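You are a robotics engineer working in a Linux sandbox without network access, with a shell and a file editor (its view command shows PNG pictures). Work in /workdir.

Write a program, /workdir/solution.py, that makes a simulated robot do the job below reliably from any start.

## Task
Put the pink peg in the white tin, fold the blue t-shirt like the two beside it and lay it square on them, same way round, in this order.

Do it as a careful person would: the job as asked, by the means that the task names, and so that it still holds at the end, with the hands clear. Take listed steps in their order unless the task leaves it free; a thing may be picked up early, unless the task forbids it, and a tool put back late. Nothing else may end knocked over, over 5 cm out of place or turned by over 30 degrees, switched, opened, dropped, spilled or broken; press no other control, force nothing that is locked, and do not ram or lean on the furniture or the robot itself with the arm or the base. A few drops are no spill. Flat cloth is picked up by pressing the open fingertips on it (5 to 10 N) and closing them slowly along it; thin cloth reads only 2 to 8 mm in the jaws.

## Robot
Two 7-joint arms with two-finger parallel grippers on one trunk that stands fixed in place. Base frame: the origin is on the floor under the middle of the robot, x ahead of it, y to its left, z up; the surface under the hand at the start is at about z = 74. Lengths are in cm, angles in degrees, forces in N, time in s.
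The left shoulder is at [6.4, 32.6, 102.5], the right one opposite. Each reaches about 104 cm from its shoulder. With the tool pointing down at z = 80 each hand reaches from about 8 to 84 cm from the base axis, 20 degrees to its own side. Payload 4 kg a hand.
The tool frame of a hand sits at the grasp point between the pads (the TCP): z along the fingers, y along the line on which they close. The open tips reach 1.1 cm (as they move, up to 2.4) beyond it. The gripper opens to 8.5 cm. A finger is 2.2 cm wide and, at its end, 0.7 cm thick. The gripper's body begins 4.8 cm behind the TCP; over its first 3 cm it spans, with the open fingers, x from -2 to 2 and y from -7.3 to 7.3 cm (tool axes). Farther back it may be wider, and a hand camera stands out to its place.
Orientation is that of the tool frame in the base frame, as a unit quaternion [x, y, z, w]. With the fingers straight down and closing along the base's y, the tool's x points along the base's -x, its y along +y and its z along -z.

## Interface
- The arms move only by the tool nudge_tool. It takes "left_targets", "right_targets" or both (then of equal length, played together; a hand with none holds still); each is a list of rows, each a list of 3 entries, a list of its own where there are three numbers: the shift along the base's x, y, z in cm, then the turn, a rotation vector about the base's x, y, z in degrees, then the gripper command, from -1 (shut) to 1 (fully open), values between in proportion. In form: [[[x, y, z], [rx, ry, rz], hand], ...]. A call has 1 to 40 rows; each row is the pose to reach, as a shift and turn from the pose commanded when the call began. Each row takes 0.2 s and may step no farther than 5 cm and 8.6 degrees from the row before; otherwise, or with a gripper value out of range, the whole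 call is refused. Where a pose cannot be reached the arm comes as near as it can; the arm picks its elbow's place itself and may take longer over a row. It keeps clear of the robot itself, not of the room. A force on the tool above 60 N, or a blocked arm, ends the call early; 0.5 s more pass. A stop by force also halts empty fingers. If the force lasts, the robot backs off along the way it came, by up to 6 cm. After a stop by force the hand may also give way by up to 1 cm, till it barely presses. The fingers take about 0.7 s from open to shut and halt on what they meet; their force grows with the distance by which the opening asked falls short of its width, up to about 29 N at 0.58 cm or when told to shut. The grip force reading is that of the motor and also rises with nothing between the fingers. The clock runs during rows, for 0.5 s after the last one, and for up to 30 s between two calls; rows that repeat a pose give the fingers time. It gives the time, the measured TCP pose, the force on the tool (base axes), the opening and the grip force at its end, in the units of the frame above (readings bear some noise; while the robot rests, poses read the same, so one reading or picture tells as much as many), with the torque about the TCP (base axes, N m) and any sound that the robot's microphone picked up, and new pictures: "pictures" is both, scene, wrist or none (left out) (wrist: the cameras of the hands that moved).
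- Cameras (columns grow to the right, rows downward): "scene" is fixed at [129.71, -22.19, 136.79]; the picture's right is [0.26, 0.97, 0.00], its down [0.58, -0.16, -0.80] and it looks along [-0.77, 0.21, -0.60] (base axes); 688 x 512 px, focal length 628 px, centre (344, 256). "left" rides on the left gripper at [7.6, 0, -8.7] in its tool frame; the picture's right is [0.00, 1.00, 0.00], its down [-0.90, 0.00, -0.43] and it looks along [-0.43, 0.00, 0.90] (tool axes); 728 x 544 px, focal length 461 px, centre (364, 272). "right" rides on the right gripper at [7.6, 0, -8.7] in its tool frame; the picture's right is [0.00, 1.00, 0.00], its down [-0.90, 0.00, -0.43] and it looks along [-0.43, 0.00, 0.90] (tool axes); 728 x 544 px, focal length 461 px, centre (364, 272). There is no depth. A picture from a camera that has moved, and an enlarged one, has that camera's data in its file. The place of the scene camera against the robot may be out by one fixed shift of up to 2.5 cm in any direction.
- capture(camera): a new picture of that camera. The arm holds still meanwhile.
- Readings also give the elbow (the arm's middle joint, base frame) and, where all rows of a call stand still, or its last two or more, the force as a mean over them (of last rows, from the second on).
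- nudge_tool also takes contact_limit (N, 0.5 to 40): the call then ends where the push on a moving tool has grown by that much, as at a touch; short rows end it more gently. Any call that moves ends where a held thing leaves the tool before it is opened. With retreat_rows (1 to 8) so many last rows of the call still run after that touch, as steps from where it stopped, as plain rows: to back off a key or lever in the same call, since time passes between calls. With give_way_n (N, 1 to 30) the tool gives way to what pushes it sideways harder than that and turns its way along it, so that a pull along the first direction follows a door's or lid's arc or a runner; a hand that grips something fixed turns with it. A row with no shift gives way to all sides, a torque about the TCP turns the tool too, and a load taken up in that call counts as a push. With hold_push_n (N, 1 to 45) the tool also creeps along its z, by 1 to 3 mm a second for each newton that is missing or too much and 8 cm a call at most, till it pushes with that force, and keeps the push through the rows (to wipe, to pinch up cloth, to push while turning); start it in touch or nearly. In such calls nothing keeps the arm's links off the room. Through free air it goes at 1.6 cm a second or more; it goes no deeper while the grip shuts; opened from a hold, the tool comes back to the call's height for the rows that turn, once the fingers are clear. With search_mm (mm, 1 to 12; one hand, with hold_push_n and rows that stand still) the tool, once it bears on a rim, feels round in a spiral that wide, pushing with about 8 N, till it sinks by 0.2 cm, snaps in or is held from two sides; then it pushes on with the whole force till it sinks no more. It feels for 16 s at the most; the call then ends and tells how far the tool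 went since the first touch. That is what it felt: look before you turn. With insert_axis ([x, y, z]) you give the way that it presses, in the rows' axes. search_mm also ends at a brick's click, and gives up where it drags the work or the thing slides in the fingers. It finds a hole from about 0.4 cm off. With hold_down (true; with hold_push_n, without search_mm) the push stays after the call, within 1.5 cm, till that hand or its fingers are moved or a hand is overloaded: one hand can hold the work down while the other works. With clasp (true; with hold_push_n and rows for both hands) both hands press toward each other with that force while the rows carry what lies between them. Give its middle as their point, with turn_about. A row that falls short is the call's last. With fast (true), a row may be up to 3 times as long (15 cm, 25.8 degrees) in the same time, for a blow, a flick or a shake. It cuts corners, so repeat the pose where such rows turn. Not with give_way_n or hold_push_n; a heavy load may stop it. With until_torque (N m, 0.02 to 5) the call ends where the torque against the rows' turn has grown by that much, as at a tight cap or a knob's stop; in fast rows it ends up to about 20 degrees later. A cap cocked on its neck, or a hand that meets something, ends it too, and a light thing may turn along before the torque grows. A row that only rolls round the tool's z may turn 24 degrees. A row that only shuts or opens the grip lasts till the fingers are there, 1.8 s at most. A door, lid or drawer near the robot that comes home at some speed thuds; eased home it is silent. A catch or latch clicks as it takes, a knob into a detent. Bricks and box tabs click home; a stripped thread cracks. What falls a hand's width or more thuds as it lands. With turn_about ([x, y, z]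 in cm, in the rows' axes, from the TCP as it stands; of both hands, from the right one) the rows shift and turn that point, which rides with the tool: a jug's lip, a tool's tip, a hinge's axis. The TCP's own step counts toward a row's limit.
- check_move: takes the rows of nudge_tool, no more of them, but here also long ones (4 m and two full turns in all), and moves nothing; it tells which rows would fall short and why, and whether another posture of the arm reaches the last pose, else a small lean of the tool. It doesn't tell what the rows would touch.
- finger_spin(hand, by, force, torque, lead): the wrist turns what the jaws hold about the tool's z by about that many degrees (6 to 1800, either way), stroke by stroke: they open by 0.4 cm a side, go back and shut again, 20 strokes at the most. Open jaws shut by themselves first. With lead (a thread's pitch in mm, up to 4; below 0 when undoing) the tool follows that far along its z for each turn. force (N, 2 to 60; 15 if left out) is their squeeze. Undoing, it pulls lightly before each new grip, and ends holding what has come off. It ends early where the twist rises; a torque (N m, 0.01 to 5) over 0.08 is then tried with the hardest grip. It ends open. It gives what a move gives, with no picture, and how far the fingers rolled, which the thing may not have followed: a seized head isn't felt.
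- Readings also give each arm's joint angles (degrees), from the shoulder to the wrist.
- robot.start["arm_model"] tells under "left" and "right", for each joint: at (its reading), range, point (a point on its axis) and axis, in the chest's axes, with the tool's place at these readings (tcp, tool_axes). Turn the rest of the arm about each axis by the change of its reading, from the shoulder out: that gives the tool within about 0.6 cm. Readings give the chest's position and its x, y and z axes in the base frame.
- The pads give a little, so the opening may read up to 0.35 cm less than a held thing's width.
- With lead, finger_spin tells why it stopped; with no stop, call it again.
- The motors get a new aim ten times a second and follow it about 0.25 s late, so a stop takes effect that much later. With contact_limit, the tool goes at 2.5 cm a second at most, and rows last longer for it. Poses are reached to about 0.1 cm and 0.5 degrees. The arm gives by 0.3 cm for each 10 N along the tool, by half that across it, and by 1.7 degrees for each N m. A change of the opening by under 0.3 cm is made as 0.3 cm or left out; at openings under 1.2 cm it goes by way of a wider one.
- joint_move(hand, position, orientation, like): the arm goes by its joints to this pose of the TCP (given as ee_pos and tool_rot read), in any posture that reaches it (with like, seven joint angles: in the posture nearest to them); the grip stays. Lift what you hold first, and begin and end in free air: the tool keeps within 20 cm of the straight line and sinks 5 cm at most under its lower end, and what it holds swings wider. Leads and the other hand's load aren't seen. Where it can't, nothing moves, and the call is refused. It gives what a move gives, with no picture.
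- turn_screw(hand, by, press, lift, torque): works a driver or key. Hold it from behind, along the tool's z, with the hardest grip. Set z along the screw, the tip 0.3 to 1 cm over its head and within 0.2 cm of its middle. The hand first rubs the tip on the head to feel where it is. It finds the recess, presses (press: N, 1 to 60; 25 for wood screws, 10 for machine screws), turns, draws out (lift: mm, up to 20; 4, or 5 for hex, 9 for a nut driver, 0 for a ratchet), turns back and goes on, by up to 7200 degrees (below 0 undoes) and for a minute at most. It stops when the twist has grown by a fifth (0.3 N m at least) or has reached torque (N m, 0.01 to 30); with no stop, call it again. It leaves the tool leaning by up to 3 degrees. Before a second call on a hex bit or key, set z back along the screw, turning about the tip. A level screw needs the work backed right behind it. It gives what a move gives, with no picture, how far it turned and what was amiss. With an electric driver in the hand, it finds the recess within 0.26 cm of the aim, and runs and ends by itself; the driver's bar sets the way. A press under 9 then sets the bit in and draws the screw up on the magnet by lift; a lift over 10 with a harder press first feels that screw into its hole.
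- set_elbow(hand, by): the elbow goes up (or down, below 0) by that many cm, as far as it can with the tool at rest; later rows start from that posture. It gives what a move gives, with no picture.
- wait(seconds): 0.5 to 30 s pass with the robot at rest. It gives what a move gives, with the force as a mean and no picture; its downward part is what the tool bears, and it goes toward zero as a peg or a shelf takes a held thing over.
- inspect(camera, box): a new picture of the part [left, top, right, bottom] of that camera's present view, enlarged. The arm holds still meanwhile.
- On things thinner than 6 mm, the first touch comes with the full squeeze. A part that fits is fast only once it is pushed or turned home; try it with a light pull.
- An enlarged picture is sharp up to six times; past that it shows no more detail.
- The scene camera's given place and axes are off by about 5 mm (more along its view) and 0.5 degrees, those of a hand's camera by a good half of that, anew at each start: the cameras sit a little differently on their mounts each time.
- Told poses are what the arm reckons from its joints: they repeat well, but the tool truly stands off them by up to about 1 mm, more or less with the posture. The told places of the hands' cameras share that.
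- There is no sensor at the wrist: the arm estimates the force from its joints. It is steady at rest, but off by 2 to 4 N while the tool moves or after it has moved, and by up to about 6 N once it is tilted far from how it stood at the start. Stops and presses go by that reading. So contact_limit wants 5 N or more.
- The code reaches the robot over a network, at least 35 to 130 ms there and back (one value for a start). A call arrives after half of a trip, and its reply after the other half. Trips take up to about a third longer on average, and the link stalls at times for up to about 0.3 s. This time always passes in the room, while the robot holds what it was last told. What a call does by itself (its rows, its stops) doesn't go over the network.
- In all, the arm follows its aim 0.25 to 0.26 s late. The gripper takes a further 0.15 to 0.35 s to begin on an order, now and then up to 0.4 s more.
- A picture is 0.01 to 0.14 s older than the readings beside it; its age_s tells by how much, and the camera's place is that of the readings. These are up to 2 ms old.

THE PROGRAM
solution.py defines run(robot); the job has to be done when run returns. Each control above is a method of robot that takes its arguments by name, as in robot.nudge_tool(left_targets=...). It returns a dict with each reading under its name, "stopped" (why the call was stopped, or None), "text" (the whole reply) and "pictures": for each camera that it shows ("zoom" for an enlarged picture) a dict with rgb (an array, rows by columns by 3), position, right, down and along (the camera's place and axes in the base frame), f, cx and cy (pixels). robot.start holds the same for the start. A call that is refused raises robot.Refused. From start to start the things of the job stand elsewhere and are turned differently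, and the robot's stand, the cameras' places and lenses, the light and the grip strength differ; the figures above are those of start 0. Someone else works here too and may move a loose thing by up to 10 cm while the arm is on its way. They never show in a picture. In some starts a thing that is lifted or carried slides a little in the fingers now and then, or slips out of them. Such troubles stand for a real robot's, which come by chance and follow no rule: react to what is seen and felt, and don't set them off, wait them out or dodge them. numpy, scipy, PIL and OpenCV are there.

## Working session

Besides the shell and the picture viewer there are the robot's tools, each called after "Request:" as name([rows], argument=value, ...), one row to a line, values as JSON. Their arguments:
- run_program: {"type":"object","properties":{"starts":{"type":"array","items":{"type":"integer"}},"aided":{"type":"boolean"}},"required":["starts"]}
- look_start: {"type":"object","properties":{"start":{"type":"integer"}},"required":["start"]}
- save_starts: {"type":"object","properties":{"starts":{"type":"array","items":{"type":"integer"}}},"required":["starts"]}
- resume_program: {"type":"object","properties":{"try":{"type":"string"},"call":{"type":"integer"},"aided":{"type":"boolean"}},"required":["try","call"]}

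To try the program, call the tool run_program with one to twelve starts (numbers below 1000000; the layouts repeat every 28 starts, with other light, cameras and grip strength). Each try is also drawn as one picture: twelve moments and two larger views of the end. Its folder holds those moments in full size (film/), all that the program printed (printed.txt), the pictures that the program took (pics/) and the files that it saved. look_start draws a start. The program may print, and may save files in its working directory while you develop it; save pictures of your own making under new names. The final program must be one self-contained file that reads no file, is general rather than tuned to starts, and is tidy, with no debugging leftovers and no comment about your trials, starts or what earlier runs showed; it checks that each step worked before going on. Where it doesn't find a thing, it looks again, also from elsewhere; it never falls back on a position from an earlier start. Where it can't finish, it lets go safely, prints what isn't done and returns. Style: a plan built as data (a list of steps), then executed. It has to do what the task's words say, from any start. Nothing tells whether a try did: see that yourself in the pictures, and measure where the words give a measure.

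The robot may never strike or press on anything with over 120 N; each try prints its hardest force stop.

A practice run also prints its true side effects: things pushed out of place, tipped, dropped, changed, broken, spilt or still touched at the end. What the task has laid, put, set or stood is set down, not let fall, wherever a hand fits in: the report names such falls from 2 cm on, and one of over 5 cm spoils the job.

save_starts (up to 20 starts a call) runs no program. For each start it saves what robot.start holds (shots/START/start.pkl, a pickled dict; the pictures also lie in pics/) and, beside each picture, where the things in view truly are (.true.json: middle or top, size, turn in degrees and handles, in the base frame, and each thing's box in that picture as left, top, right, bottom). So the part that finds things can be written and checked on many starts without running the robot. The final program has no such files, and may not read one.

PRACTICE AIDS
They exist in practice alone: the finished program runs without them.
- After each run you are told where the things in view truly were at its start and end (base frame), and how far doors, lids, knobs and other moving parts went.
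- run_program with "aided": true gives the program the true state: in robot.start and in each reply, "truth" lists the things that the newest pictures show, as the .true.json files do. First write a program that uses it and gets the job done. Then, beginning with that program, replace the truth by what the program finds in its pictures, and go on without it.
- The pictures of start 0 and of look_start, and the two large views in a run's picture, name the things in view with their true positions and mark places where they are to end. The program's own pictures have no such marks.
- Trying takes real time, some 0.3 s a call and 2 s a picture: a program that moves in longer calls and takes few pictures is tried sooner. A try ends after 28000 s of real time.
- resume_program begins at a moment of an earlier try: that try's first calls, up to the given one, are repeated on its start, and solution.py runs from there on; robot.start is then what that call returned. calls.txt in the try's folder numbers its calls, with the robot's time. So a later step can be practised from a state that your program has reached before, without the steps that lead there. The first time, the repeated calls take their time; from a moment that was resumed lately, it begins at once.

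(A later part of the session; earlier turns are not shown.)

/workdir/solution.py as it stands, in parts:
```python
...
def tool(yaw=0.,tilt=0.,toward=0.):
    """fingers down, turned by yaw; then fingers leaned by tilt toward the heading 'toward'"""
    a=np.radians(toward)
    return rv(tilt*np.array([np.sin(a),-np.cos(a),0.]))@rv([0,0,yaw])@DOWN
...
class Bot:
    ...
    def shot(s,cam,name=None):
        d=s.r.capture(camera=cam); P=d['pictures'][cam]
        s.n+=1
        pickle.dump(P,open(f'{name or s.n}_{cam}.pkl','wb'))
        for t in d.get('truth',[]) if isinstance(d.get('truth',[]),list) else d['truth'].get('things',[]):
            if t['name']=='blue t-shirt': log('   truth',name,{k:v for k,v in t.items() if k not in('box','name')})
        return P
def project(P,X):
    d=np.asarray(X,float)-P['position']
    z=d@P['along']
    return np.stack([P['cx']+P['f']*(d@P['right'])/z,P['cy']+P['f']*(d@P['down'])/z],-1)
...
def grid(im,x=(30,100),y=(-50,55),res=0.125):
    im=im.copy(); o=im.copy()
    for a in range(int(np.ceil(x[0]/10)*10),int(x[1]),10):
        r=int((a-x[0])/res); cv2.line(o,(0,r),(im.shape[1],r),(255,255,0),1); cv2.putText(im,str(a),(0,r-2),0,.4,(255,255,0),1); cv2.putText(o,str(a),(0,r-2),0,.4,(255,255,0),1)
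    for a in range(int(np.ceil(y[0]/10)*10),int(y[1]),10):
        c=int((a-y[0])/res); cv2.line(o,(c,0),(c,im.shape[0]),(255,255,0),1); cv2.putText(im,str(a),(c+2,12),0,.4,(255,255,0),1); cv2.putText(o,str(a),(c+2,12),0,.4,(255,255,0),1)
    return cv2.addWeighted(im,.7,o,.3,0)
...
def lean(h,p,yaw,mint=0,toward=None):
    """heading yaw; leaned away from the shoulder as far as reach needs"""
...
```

View /workdir/view/out.png

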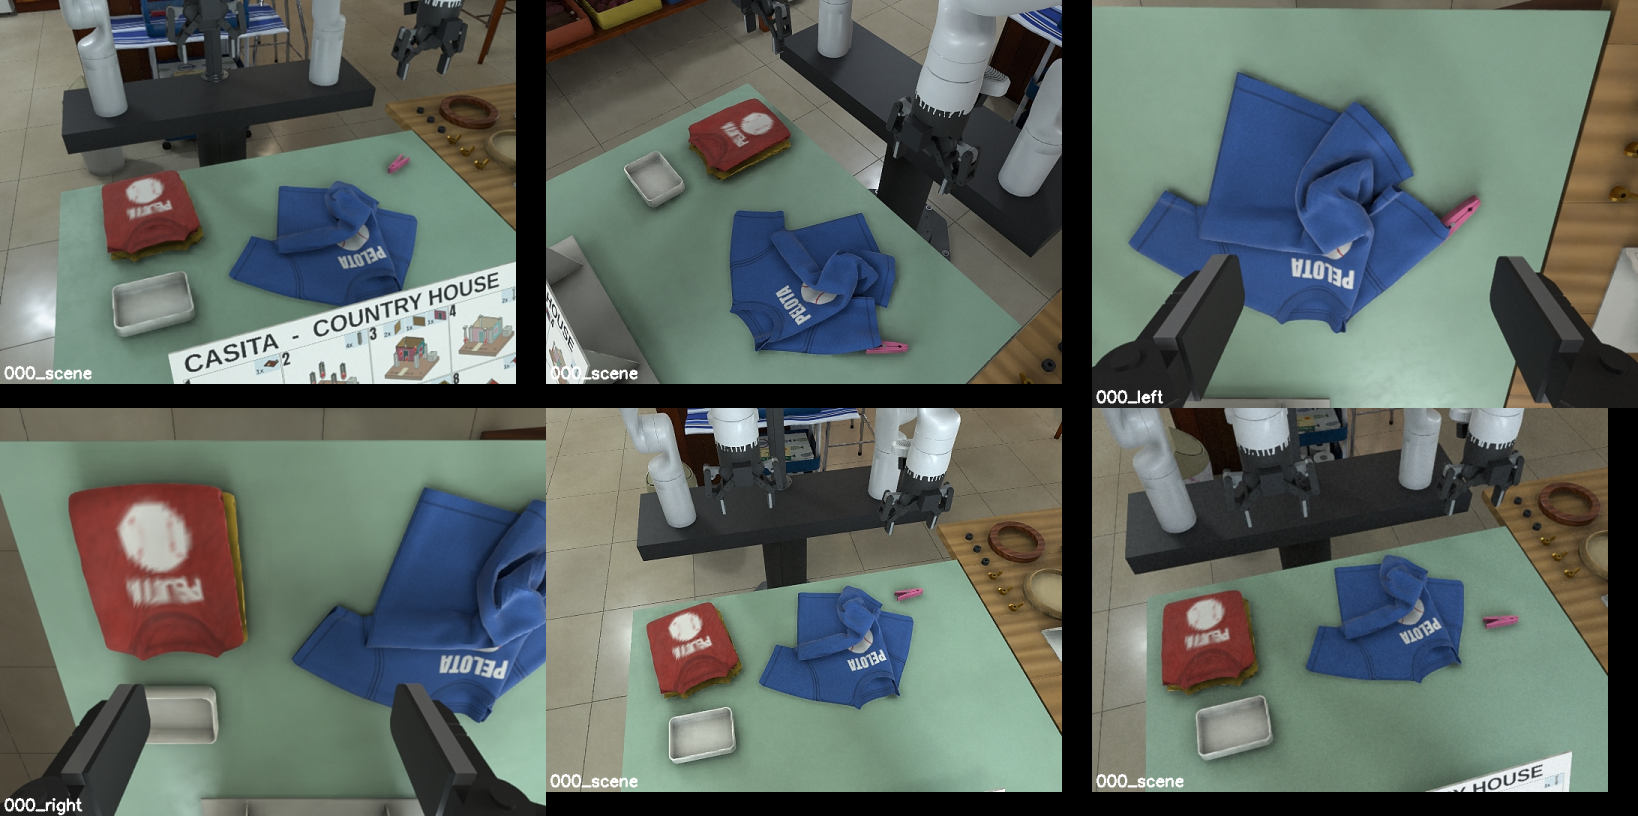

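```bash
mkdir -p /workdir/src; cd /workdir/src
cat > p1_base.py <<'E'
"""Puts the pink peg in the white tin, folds the blue t-shirt and lays it on the pile.

Lengths are in cm and angles in degrees, in the robot's base frame. A heading is an
angle about the vertical, from x toward y. A lean is a horizontal vector: its length
is the tool's tilt, its direction the way the fingers point.
"""
from collections import namedtuple

import cv2
import numpy as np
from scipy.spatial.transform import Rotation

HANDS = ('left', 'right')
SIDE = {'left': 1, 'right': -1}
SHOULDER = {'left': np.array([6.4, 32.6, 102.5]), 'right': np.array([6.4, -32.6, 102.5])}
UPPER_ARM, FOREARM = 42.1, 31.4
WRIST_TO_TIP = 33.25
TCP_TO_TIP = 2.3
TIP_TO_CAMERA = np.array([7.6, 0.0, -11.0])
CAMERA_PITCH = 25.5
OPEN = 8.5
HOME_POSTURE = [-18, 16, -30, 82, 11, 70, -13]

TABLE = 74.0
OVERHEAD = 56.0
PEG_LENGTH, PEG_HEIGHT = 7.4, 1.5
TIN_SIZE, TIN_HEIGHT, TIN_FLOOR = (13.0, 9.0), 3.0, 0.4
PILE_HEIGHT = 4.2


class Setback(Exception):
    """A step did not work out."""


# ---------------------------------------------------------------- geometry

Pose = namedtuple('Pose', 'tip axes opening', defaults=(None,))
Box = namedtuple('Box', 'centre heading length width')


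def unit(heading):
    return np.array([np.cos(np.radians(heading)), np.sin(np.radians(heading))])


def heading_of(vector):
    return float(np.degrees(np.arctan2(vector[1], vector[0])))


def wrap(angle, period=360.0, about=0.0):
    """The equivalent of an angle that lies nearest to `about`."""
    return (angle - about + period / 2) % period - period / 2 + about


def distance(a, b):
    return float(np.linalg.norm(np.asarray(a) - b))


def above(xy, height):
    return np.array([xy[0], xy[1], TABLE + height])


def tool_axes(heading, lean=(0.0, 0.0)):
    """Fingers down, the camera toward `heading`, the jaws closing across it."""
    tilt = Rotation.from_rotvec([lean[1], -lean[0], 0.0], degrees=True)
    return (tilt * Rotation.from_euler('xz', [180.0, heading], degrees=True)).as_matrix()


def reach(hand, tip, heading, lean=(0.0, 0.0), opening=None, level=False):
    """The pose at `tip` with the least extra lean that the arm needs to get there.

    With `level`, a lean that keeps both fingertips at one height is preferred.
    """
    steps = np.arange(-70.0, 70.1, 1.0)
    ahead, across = (grid.ravel() for grid in np.meshgrid(steps, steps))
    leans = lean + np.outer(ahead, unit(heading)) + np.outer(across, unit(heading + 90))
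    tilt = np.radians(np.linalg.norm(leans, axis=1))
    fingers = np.c_[np.radians(leans) * np.sinc(tilt / np.pi)[:, None], -np.cos(tilt)]
    wrist = tip - WRIST_TO_TIP * fingers - SHOULDER[hand]
    span = np.linalg.norm(wrist, axis=1)
    droop = np.arccos(np.clip((span ** 2 + FOREARM ** 2 - UPPER_ARM ** 2) / (2 * span * FOREARM), -1, 1))
    slope = np.arcsin(wrist[:, 2] / span) - droop
    outward = wrist[:, :2] / np.linalg.norm(wrist[:, :2], axis=1)[:, None]
    forearm = np.c_[outward * np.cos(slope)[:, None], np.sin(slope)]
    bend = np.degrees(np.arccos(np.clip((forearm * fingers).sum(axis=1), -1, 1)))
    excess = (np.maximum(span - (71.0 if level else 70.0), 0) + np.maximum(27.0 - span, 0)
              + np.maximum(bend - 108.0, 0) / 4)
    cost = np.hypot(ahead, across * (3.0 if level else 1.0)) + 100 * excess
    return Pose(np.asarray(tip, float), tool_axes(heading, leans[np.argmin(cost)]), opening)


def upright_margin(hand, xy):
    """How far within the reach of an upright tool a point on the table lies."""
    return 70.0 - distance(above(xy, WRIST_TO_TIP), SHOULDER[hand])


class Frame:
    """Axes on the table: u runs along `heading`, v to the right of it."""

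    def __init__(self, origin, heading):
        self.origin, self.heading = np.asarray(origin, float), heading
        self.axes = np.array([unit(heading), unit(heading - 90)])

    def xy(self, u, v):
        return self.origin + np.array([u, v]) @ self.axes

    def uv(self, points):
        return ((np.asarray(points) - self.origin) @ self.axes.T).T


def bounding_box(points):
    """The smallest rectangle round the points, its heading along its longer side."""
    centre, (a, b), angle = cv2.minAreaRect(np.asarray(points, np.float32))
    return Box(np.array(centre), wrap(angle + (0 if a >= b else 90), 180), max(a, b), min(a, b))


def fit_line(u, v):
    """Slope and offset of the line that most of the points follow."""
    if len(u) < 10:
        raise Setback('an edge of the t-shirt is not where it should be')
    keep = np.ones(len(u), bool)
    for _ in range(4):
        line = np.polyfit(u[keep], v[keep], 1)
        error = np.abs(v - np.polyval(line, u))
        keep = error <= max(0.2, 2 * np.median(error))
    return line


# ---------------------------------------------------------------- pictures

class View:
    """A picture from a hand camera, sorted by colour."""

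    def __init__(self, picture, offset, opening):
        self.axes = np.array([picture['right'], picture['down'], picture['along']], float)
        self.position = picture['position'] + offset @ self.axes[:2]
        self.focal, self.middle = picture['f'], np.array([picture['cx'], picture['cy']])
        self.seen = self._clear_of_fingers(picture['rgb'].shape[:2], opening)

        tone = np.log(cv2.GaussianBlur(picture['rgb'].astype(np.float32), (0, 0), 0.9) + 4)
        red, blue = tone[..., 0] - tone[..., 1], tone[..., 2] - tone[..., 1]
        green = -(red + blue) / 2
        greenish = self.seen & (red < -0.02) & (blue < 0) & (blue > -0.4)
        table_green = np.median(green[greenish]) if greenish.any() else 0.17
        plain = (np.abs(red) < 0.4) & (np.abs(blue) < 0.35)
        self.colours = {
            'blue': (blue - red > 0.4) & (blue > 0.16) & (red < 0),
            'pink': (red > 0.22) & (blue > 0.04),
            'red': (red > 0.4) & (blue < 0.04) & (blue > -0.4),
            'table': plain & (green > table_green - 0.075) & (red < 0.03),
            'white': plain & (green < table_green - 0.075),
        }

    @staticmethod
    def _clear_of_fingers(shape, opening):
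        rows, columns = np.indices(shape)
        aside, below = np.abs(columns - shape[1] / 2), rows - 0.6 * shape[0]
        inner = 20.0 * opening - 35 + 0.45 * np.maximum(below - 90, 0)
        outer = 20.0 * opening + 75 + 1.4 * below
        return ~((below > 0) & (aside > inner) & (aside < outer))

    def on_plane(self, pixels, height):
        rays = np.c_[(pixels - self.middle) / self.focal, np.ones(len(pixels))] @ self.axes
        return self.position[:2] + rays[:, :2] * ((TABLE + height - self.position[2]) / rays[:, 2:])

    def shows(self, colour, points, height=0.0):
        """For each point, whether the picture shows that colour there."""
        local = (np.c_[points, np.full(len(points), TABLE + height)] - self.position) @ self.axes.T
        column, row = np.rint(self.middle + self.focal * local[:, :2] / local[:, 2:]).astype(int).T
        inside = (row >= 0) & (row < self.seen.shape[0]) & (column >= 0) & (column < self.seen.shape[1])
        return inside & (self.colours[colour] & self.seen)[row * inside, column * inside]

    def patches(self, colour, height, join=3):
        """Outlines (anticlockwise) of the patches of a colour that are wholly in view, largest first."""
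        mask = (self.colours[colour] & self.seen).astype(np.uint8)
        mask = cv2.morphologyEx(mask, cv2.MORPH_OPEN, np.ones((3, 3)))
        mask = cv2.morphologyEx(mask, cv2.MORPH_CLOSE, np.ones((join, join)))
        inner = cv2.erode(self.seen.astype(np.uint8), np.ones((3, 3)), borderValue=0)
        contours = cv2.findContours(mask, cv2.RETR_EXTERNAL, cv2.CHAIN_APPROX_NONE)[0]
        whole = [c[:, 0] for c in contours if len(c) > 20 and inner[c[:, 0, 1], c[:, 0, 0]].mean() > 0.98]
        return sorted((self.on_plane(c, height) for c in whole), key=area, reverse=True)


def area(outline):
    return cv2.contourArea(outline.astype(np.float32))


def centroid(outline):
    moments = cv2.moments(outline.astype(np.float32))
    return np.array([moments['m10'], moments['m01']]) / moments['m00']


def find_peg(view):
    for outline in view.patches('pink', 0.8 * PEG_HEIGHT, join=7):
        box = bounding_box(outline)
        if 3.0 < box.length < 1.4 * PEG_LENGTH and 0.8 < box.width < 4.0 and area(outline) > 3:
            return box
    return None


def find_tin(view):
    for outline in view.patches('white', TIN_HEIGHT, join=5):
        box = bounding_box(outline)
        if (np.abs(np.subtract(box[2:], TIN_SIZE)) < 1.8).all() and area(outline) > 0.7 * box.length * box.width:
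            return box
    return None


def find_pile(view):
    """The top shirt of the pile, its heading toward the collar: the print lies nearer the fold."""
    for outline in view.patches('red', PILE_HEIGHT - 0.4):
        box = bounding_box(outline)
        if 17 < box.length < 30 and 14 < box.width < 24 and area(outline) > 0.8 * box.length * box.width:
            frame = Frame(box.centre, box.heading)
            spots = np.array([frame.xy(u, v) for u in np.arange(-9, 9.1, 0.5) for v in np.arange(-3, 3.1, 0.5)])
            printed = spots[~view.shows('red', spots, PILE_HEIGHT)]
            backward = len(printed) > 0 and frame.uv(printed)[0].mean() > 0
            return box._replace(heading=wrap(box.heading + 180 * backward))
    return None


def find_shirt(view):
    """The outline of the blue t-shirt."""
    outlines = view.patches('blue', 0.4, join=5)
    return outlines[0] if outlines and area(outlines[0]) > 150 else None


def find_free_spot(view):
    """The most open place on the table that both hands reach with an upright tool."""
    xs, ys = np.arange(20, 80, 0.5), np.arange(-40, 40, 0.5)
    spots = np.stack(np.meshgrid(xs, ys, indexing='ij'), axis=-1).reshape(-1, 2)
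    free = (view.shows('table', spots) | view.shows('pink', spots)).reshape(len(xs), len(ys))
    free = cv2.medianBlur(np.pad(free, 1).astype(np.uint8), 3)
    room = 0.5 * cv2.distanceTransform(free, cv2.DIST_L2, 5)[1:-1, 1:-1].ravel()
    usable = [i for i in np.flatnonzero(room > 4.5)
              if min(upright_margin(hand, spots[i]) for hand in HANDS) > 1.5]
    if not usable:
        return None
    return spots[max(usable, key=lambda i: min(room[i], 8.0) + 0.03 * upright_margin('left', spots[i]))]


# ---------------------------------------------------------------- arms

class Arms:
    """Moves the fingertips of both hands and takes their pictures."""

    def __init__(self, robot):
        self.robot, self.reading = robot, robot.start
        self.opening = {hand: min(self.width(hand), OPEN) for hand in HANDS}
        self.camera_offset = {}

    def width(self, hand):
        return self.reading[f'{hand}_gripper_width']

    def pose(self, hand):
        axes = Rotation.from_quat(self.reading[f'{hand}_tool_rot']).as_matrix()
        return Pose(self.reading[f'{hand}_ee_pos'] + TCP_TO_TIP * axes[:, 2], axes, self.opening[hand])

    def shifted(self, hand, shift, opening=None):
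        now = self.pose(hand)
        return Pose(now.tip + shift, now.axes, opening)

    def move(self, waypoints, step=4.5, rest=0, may_stop=False, **options):
        """Goes through the waypoints, each a pose by hand, both hands in step.

        Returns whether the move was stopped early, which is a setback unless `may_stop`.
        """
        start = {hand: self.pose(hand) for hand in waypoints[0]}
        rows = [start]
        for waypoint in waypoints:
            rows += self._rows_between(rows[-1], waypoint, step)
        rows += rows[-1:] * rest
        for first in range(0, len(rows) - 1, 40):
            batch = rows[first + 1:first + 41]
            targets = {f'{hand}_targets': [self._row(rows[first][hand], row[hand]) for row in batch]
                       for hand in start}
            self.reading = self.robot.nudge_tool(**targets, **options)
            self.opening.update({hand: batch[-1][hand].opening for hand in start})
            if self.reading['stopped']:
                if may_stop:
                    return True
                raise Setback(self.reading['stopped'])
        return False

    @staticmethod
    def _rows_between(source, goal, step):
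        turns = {hand: Rotation.from_matrix(goal[hand].axes @ source[hand].axes.T).as_rotvec() for hand in source}
        count = max(max(distance(goal[hand].tip, source[hand].tip) / step,
                        np.degrees(np.linalg.norm(turns[hand])) / 8.0) for hand in source)

        def partway(hand, share):
            a, b = source[hand], goal[hand]
            return Pose(a.tip + share * (b.tip - a.tip),
                        Rotation.from_rotvec(share * turns[hand]).as_matrix() @ a.axes,
                        a.opening if b.opening is None else a.opening + share * (b.opening - a.opening))

        return [{hand: partway(hand, share) for hand in source} for share in np.linspace(0, 1, int(count) + 2)[1:]]

    @staticmethod
    def _row(source, goal):
        shift = goal.tip - source.tip - TCP_TO_TIP * (goal.axes - source.axes)[:, 2]
        turn = Rotation.from_matrix(goal.axes @ source.axes.T).as_rotvec(degrees=True)
        return [shift.tolist(), turn.tolist(), float(np.clip(2 * goal.opening / OPEN - 1, -1, 1))]

    def grip(self, hands, opening, **options):
        self.move([{hand: self.shifted(hand, 0, opening) for hand in hands}], **options)

    def rise(self, hands, by, **options):
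        self.move([{hand: self.shifted(hand, np.array([0, 0, by])) for hand in hands}], **options)

    def lower_to_touch(self, hand, goal):
        """Goes down to the goal and tells whether something was met on the way."""
        return self.move([{hand: goal}], step=1.0, may_stop=True, contact_limit=6)

    def go_home(self, hand):
        """Swings the arm round, by its joints, to work with the camera on the far side."""
        orientation = Rotation.from_matrix(tool_axes(0, (20, 0))).as_quat().tolist()
        self.reading = self.robot.joint_move(hand=hand, position=[52, 30 * SIDE[hand], 112],
                                             orientation=orientation, like=HOME_POSTURE)

    @staticmethod
    def parked(hand):
        return Pose(above((48, 34 * SIDE[hand]), 26), tool_axes(0, (15, 0)))

    def travel(self, goals, **options):
        """Takes hands through free air to their goals; a hand without one stands aside."""
        self.move([{hand: goals.get(hand, self.parked(hand)) for hand in HANDS}], **options)

    def picture(self, hand):
        picture = self.robot.capture(camera=hand)['pictures'][hand]
        return View(picture, self.camera_offset.get(hand, np.zeros(2)), self.width(hand))

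    def look(self, hand, xy, heading=0.0, height=OVERHEAD, opening=OPEN):
        """Looks straight down on a point of the table."""
        axes = tool_axes(heading, CAMERA_PITCH * unit(heading))
        self.travel({hand: Pose(above(xy, height) - axes @ TIP_TO_CAMERA, axes, opening)}, rest=2)
        return self.picture(hand)

    def search(self, name, finder, viewpoints):
        """Looks from one (hand, xy) after the other until the finder sees its thing."""
        for hand, xy in viewpoints:
            found = finder(self.look(hand, xy))
            if found is not None:
                return found
        raise Setback(f'{name} was not found')

    def calibrate(self, hand, finder, xy):
        """Measures a camera's offset: a thing seems to shift when the hand turns above it."""
        self.camera_offset.pop(hand, None)
        views = [self.look(hand, xy, heading) for heading in (40 * SIDE[hand], -50 * SIDE[hand])]
        first, second = (finder(view) for view in views)
        if first is not None and second is not None:
            change = (views[0].axes - views[1].axes)[:2, :2].T
            offset = np.linalg.solve(change, second.centre - first.centre)
            if np.linalg.norm(offset) < 1.6:
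                self.camera_offset[hand] = offset


E
cat > p2_peg.py <<'E'
# ---------------------------------------------------------------- the peg

TABLE_VIEWS = [('left', (52, 28)), ('right', (50, -6)), ('right', (62, -28)), ('left', (64, 8)),
               ('left', (42, 38)), ('right', (42, -32)), ('left', (66, 38))]


class Job:
    """What has been found out about the things on the table."""

    def __init__(self, robot):
        self.arms = Arms(robot)
        self.peg = self.tin = self.pile = self.spot = None

    def locate(self, name, finder, near=None):
        """Finds a thing from above: first where it is expected, then all over the table."""
        first = [] if near is None else [viewpoint(near)]
        return self.arms.search(name, finder, first + TABLE_VIEWS)


def viewpoint(xy):
    """The hand that can look down on a point, and from where."""
    return 'left' if xy[1] > 5 else 'right', np.array([np.clip(xy[0], 44, 68), xy[1]])


def get_ready(job):
    for hand in HANDS:
        job.arms.go_home(hand)


def survey(job):
    arms = job.arms
    right_first = sorted(TABLE_VIEWS, key=lambda view: view[1][1] - view[1][0])
    job.tin = arms.search('the white tin', find_tin, right_first)
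    job.peg = job.locate('the pink peg', find_peg)


def pick_peg(job, hand):
    """Takes the peg by its sides and returns the fingertips' height above its underside."""
    arms = job.arms
    if hand not in arms.camera_offset:
        arms.calibrate(hand, find_peg, viewpoint(job.peg.centre)[1])
    for _ in range(4):
        heading = wrap(job.peg.heading, 180, heading_of(job.peg.centre - SHOULDER[hand][:2]) / 2)
        arms.travel({hand: reach(hand, above(job.peg.centre, 10), heading, opening=OPEN, level=True)}, rest=1)
        view = arms.picture(hand)
        peg = find_peg(view) or job.locate('the pink peg', find_peg, job.peg.centre)
        moved = distance(peg.centre, job.peg.centre) > 2 or abs(wrap(peg.heading - heading, 180)) > 15
        job.peg = peg
        if upright_margin(hand, peg.centre) < -8:
            raise Setback('the peg is out of reach')
        if not moved and arms.pose(hand).tip[2] < TABLE + 12:
            break
    else:
        raise Setback('the peg is not where it was seen')

    frame = Frame(peg.centre, wrap(peg.heading, 180, heading))

    def cloth_share(along):
        jaws = [frame.xy(along + u, v) for u in np.linspace(-1.4, 1.4, 8) for v in (-2.8, -2.2, -1.6, 1.6, 2.2, 2.8)]
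        return view.shows('blue', np.array(jaws), 0.4).mean()

    slack = max(peg.length / 2 - 1.2, 0)
    along = min(np.linspace(-slack, slack, 11), key=lambda a: cloth_share(a) + 0.02 * abs(a))
    clearance = 0.9 if cloth_share(along) > 0.2 else 0.35

    def pose(height):
        return reach(hand, above(frame.xy(along, 0), height), frame.heading, opening=4.4, level=True)

    arms.move([{hand: pose(6)}], rest=1)
    if arms.lower_to_touch(hand, pose(clearance)):
        arms.rise([hand], clearance + 0.2)
    arms.grip([hand], 0)
    if not 0.7 < arms.width(hand) < 3.0:
        raise Setback('the fingers did not close on the peg')
    arms.move([{hand: pose(8)._replace(opening=0)}], step=3)
    return clearance


def set_peg_down(job, hand, xy, heading, height):
    arms = job.arms
    arms.move([{hand: reach(hand, above(xy, 8), heading, level=True)}])
    arms.move([{hand: reach(hand, above(xy, height + 3.5), heading, level=True)}], rest=1)
    arms.lower_to_touch(hand, reach(hand, above(xy, height), heading, level=True))
    arms.grip([hand], arms.width(hand) + 1.5)
    arms.rise([hand], 10)
    job.peg = job.locate('the pink peg', find_peg, xy)


def pass_peg(job):
    """The left hand sets the peg down where the right hand, on the tin's side, can take it."""
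    if upright_margin('right', job.peg.centre) > -1:
        return
    spot = job.arms.search('a free place', find_free_spot, [('right', (46, -6)), ('left', (46, 6)), ('right', (56, -8))])
    height = pick_peg(job, 'left')
    set_peg_down(job, 'left', spot, -15, height)
    if upright_margin('right', job.peg.centre) < -1:
        raise Setback('the peg did not arrive within reach of the right hand')


def peg_in_tin(job):
    u, v = Frame(job.tin.centre, job.tin.heading).uv(job.peg.centre)
    return abs(u) < job.tin.length / 2 - 1.5 and abs(v) < job.tin.width / 2 - 1.2


def put_peg_in_tin(job):
    arms = job.arms
    height = pick_peg(job, 'right')
    for camera_height in (26, 40, OVERHEAD):
        tin = find_tin(arms.look('right', job.tin.centre - (6, 0), height=camera_height, opening=0))
        if tin is not None:
            job.tin = tin
            break
    else:
        raise Setback('the white tin was not found')
    set_peg_down(job, 'right', tin.centre, wrap(tin.heading, 180, 75), height + TIN_FLOOR)
    job.tin = find_tin(arms.picture('right')) or job.locate('the white tin', find_tin, tin.centre)
    if not peg_in_tin(job):
        raise Setback('the peg is not in the tin')


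E
cat > ../dev/hooks.py <<'E'


# ================================================================ dev hooks
import os, pickle, traceback
def log(*a):
    with open('log.txt','a') as f: print(*a,file=f)
def startno(): return int(os.getcwd().split('start')[-1].split('_')[0])
TRUTH={}; TAG=['']; COUNT=[0]
class Spy:
    def __init__(s,r): s.r=r; s.start=r.start; s.Refused=r.Refused; s.n=0; s.note(r.start)
    def note(s,d):
        for t in d.get('truth',[]): TRUTH[t['name']]=t
    def rep(s,k,L):
        s.n+=1; s.note(L)
        log(f"{s.n} {k} t={L['t']:.1f}",*[f"|{h[0]} {np.round(L[h+'_ee_pos'],1).tolist()} Fz={L[h+'_contact_force'][2]} w={L[h+'_gripper_width']} j={np.round(L[h+'_joint angles']).astype(int).tolist()}".replace(', ',',') for h in HANDS],'STOP '+L['stopped'] if L['stopped'] else '', 'SHORT '+' '.join(x for x in L['text'].split('\n') if 'short' in x or 'reach' in x)[:200] if 'short' in L['text'] or 'reach' in L['text'] else '')
        return L
    def nudge_tool(s,**k): return s.rep('mv',s.r.nudge_tool(**k))
    def joint_move(s,**k): return s.rep('jm',s.r.joint_move(**k))
    def wait(s,**k): return s.rep('wait',s.r.wait(**k))
    def capture(s,camera):
        d=s.r.capture(camera=camera); s.n+=1; s.note(d); P=d['pictures'][camera]; P['w']=d.get(camera+'_gripper_width',0)
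        name=f'{s.n:03d}_{TAG[0]}_{camera}.pkl'; pickle.dump(P,open(name,'wb')); log(s.n,'shot',name)
        t=TRUTH.get('blue t-shirt')
        if t and TAG[0][:1]=='c': log('   truth',{k:t[k] for k in('top_z','corners','own_corners','neck')})
        return d
def traced(f):
    def g(*a,**k):
        r=f(*a,**k); log('   ',f.__name__,np.round(np.r_[r.centre,r[1:]],2).tolist() if isinstance(r,Box) else (np.round(r,2).tolist() if isinstance(r,np.ndarray) and r.size<5 else type(r).__name__)); return r
    return g
for _n in('find_peg','find_tin','find_pile','find_free_spot'): globals()[_n]=traced(globals()[_n])
E
cat > ../dev/t1.py <<'E'
def run(robot):
    job=Job(Spy(robot))
    for f in (get_ready,survey,pass_peg,put_peg_in_tin):
        TAG[0]=f.__name__; log('==',f.__name__)
        try: f(job)
        except Setback as e: log('SETBACK',e); print('SETBACK',f.__name__,e); break
    log('offsets',job.arms.camera_offset)
    TAG[0]='cloth'
    job.arms.grip(HANDS,OPEN); job.arms.rise(HANDS,3)
    find_pile(job.arms.look('right',(55,-28))); job.arms.look('left',(60,10))
    for k in('pink peg','white tin','folded red t-shirt'): log(k,TRUTH.get(k))
E
cd ..; cat src/p1_base.py src/p2_peg.py dev/hooks.py dev/t1.py > solution.py
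python - <<'E'
import sys; sys.path.insert(0,'dev'); sys.path.insert(0,'.')
import solution as S, lib0, numpy as np, pickle, cv2, glob, time
print(np.abs(S.tool_axes(30,20*S.unit(50))-lib0.tool(210,20,50)).max())
t=time.time(); print(S.reach('left',S.above((77,-20),.4),-47,level=True),time.time()-t)
ims=[]
for f,w in (('s1_left',8.5),('s4_right',8.5),('q0_left',3.5),('q1_right',0.3),('t0_left',6),('s3_left',8.5)):
    P=pickle.load(open(f'runs/007_start26/{f}.pkl','rb')); v=S.View(P,np.zeros(2),w)
    im=P['rgb'].copy(); im[~v.seen]=im[~v.seen]//2+np.array([100,0,0],np.uint8); ims.append(im)
    print(f,S.find_peg(v),S.find_tin(v),S.find_pile(v))
    o=S.find_shirt(v)
    if o is not None: print(cv2.contourArea(o.astype(np.float32),True))
cv2.imwrite('view/out.png',cv2.resize(np.vstack([np.hstack(ims[:3]),np.hstack(ims[3:])]),None,fx=.6,fy=.6)[...,::-1])
E
rm -f log.txt
```

```text
1.1102230246251565e-16
Pose(tip=array([ 77. , -20. ,  74.4]), axes=array([[ 5.78367411e-01, -7.31353702e-01,  3.61404069e-01],
       [-6.20223114e-01, -6.81998360e-01, -3.87558415e-01],
       [ 5.29919264e-01,  8.32667268e-17, -8.48048096e-01]]), opening=None) 0.00502467155456543
s1_left Box(centre=array([56.41242599, 37.83415222]), heading=-33.51495361328125, length=7.45560359954834, width=2.4457406997680664) None None
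s4_right None None None
438.5151292163173
q0_left None None None
q1_right None None None
t0_left None None None
s3_left Box(centre=array([56.31150436, 37.70331573]), heading=-30.823261260986328, length=7.588626861572266, width=2.546867847442627) Box(centre=array([ 71.9173584 , -28.78897476]), heading=89.96398162841797, length=14.290520668029785, width=9.478833198547363) None
```

View /workdir/view/out.png

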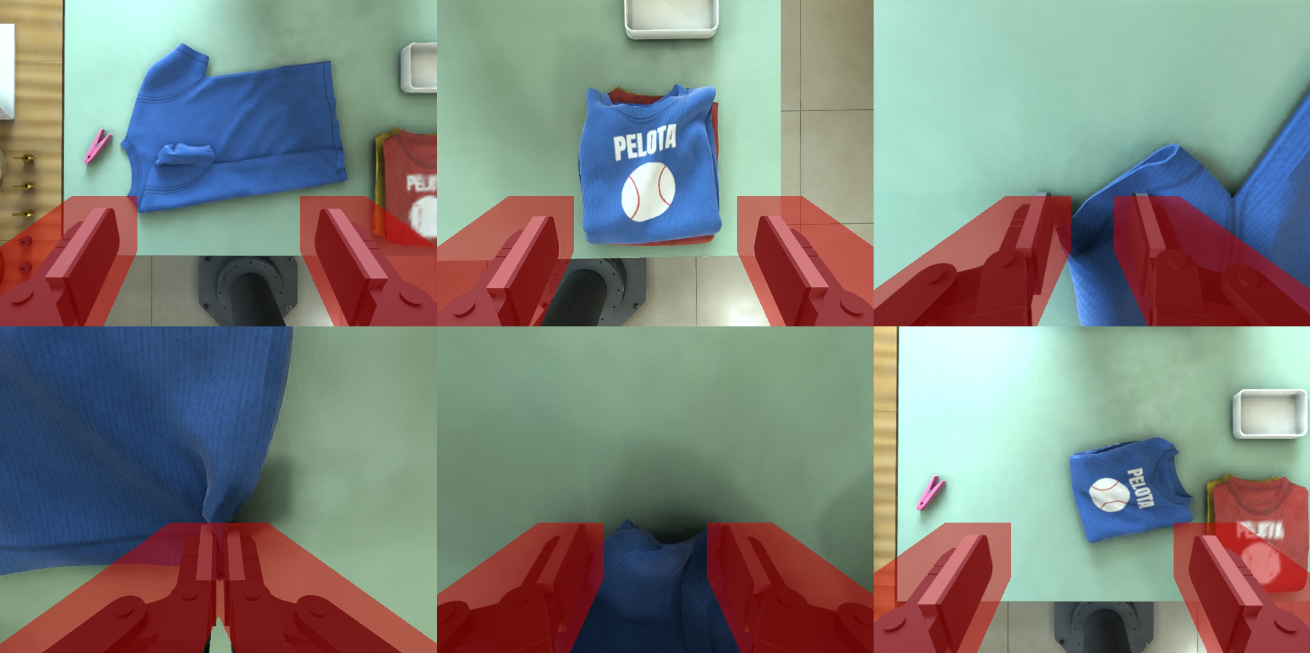

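```bash
cd /workdir; python - <<'E'
s=open('src/p1_base.py').read()
a=s.index("        aside, below = np.abs(columns"); b=s.index("        return ~((below > 0)")
s=s[:a]+"""        aside, below = np.abs(columns - shape[1] / 2), rows - shape[0] / 2 - 32 - 0.36 * opening ** 2
        inner = 20.0 * opening - 24 + 0.5 * np.maximum(below - 85, 0)
        outer = 20.0 * opening + 50 + 0.9 * below + 1.5 * np.maximum(below - 110, 0)
"""+s[b:]
open('src/p1_base.py','w').write(s)
E
cat src/p1_base.py src/p2_peg.py dev/hooks.py dev/t1.py > solution.py
```

```text
(no output)
```

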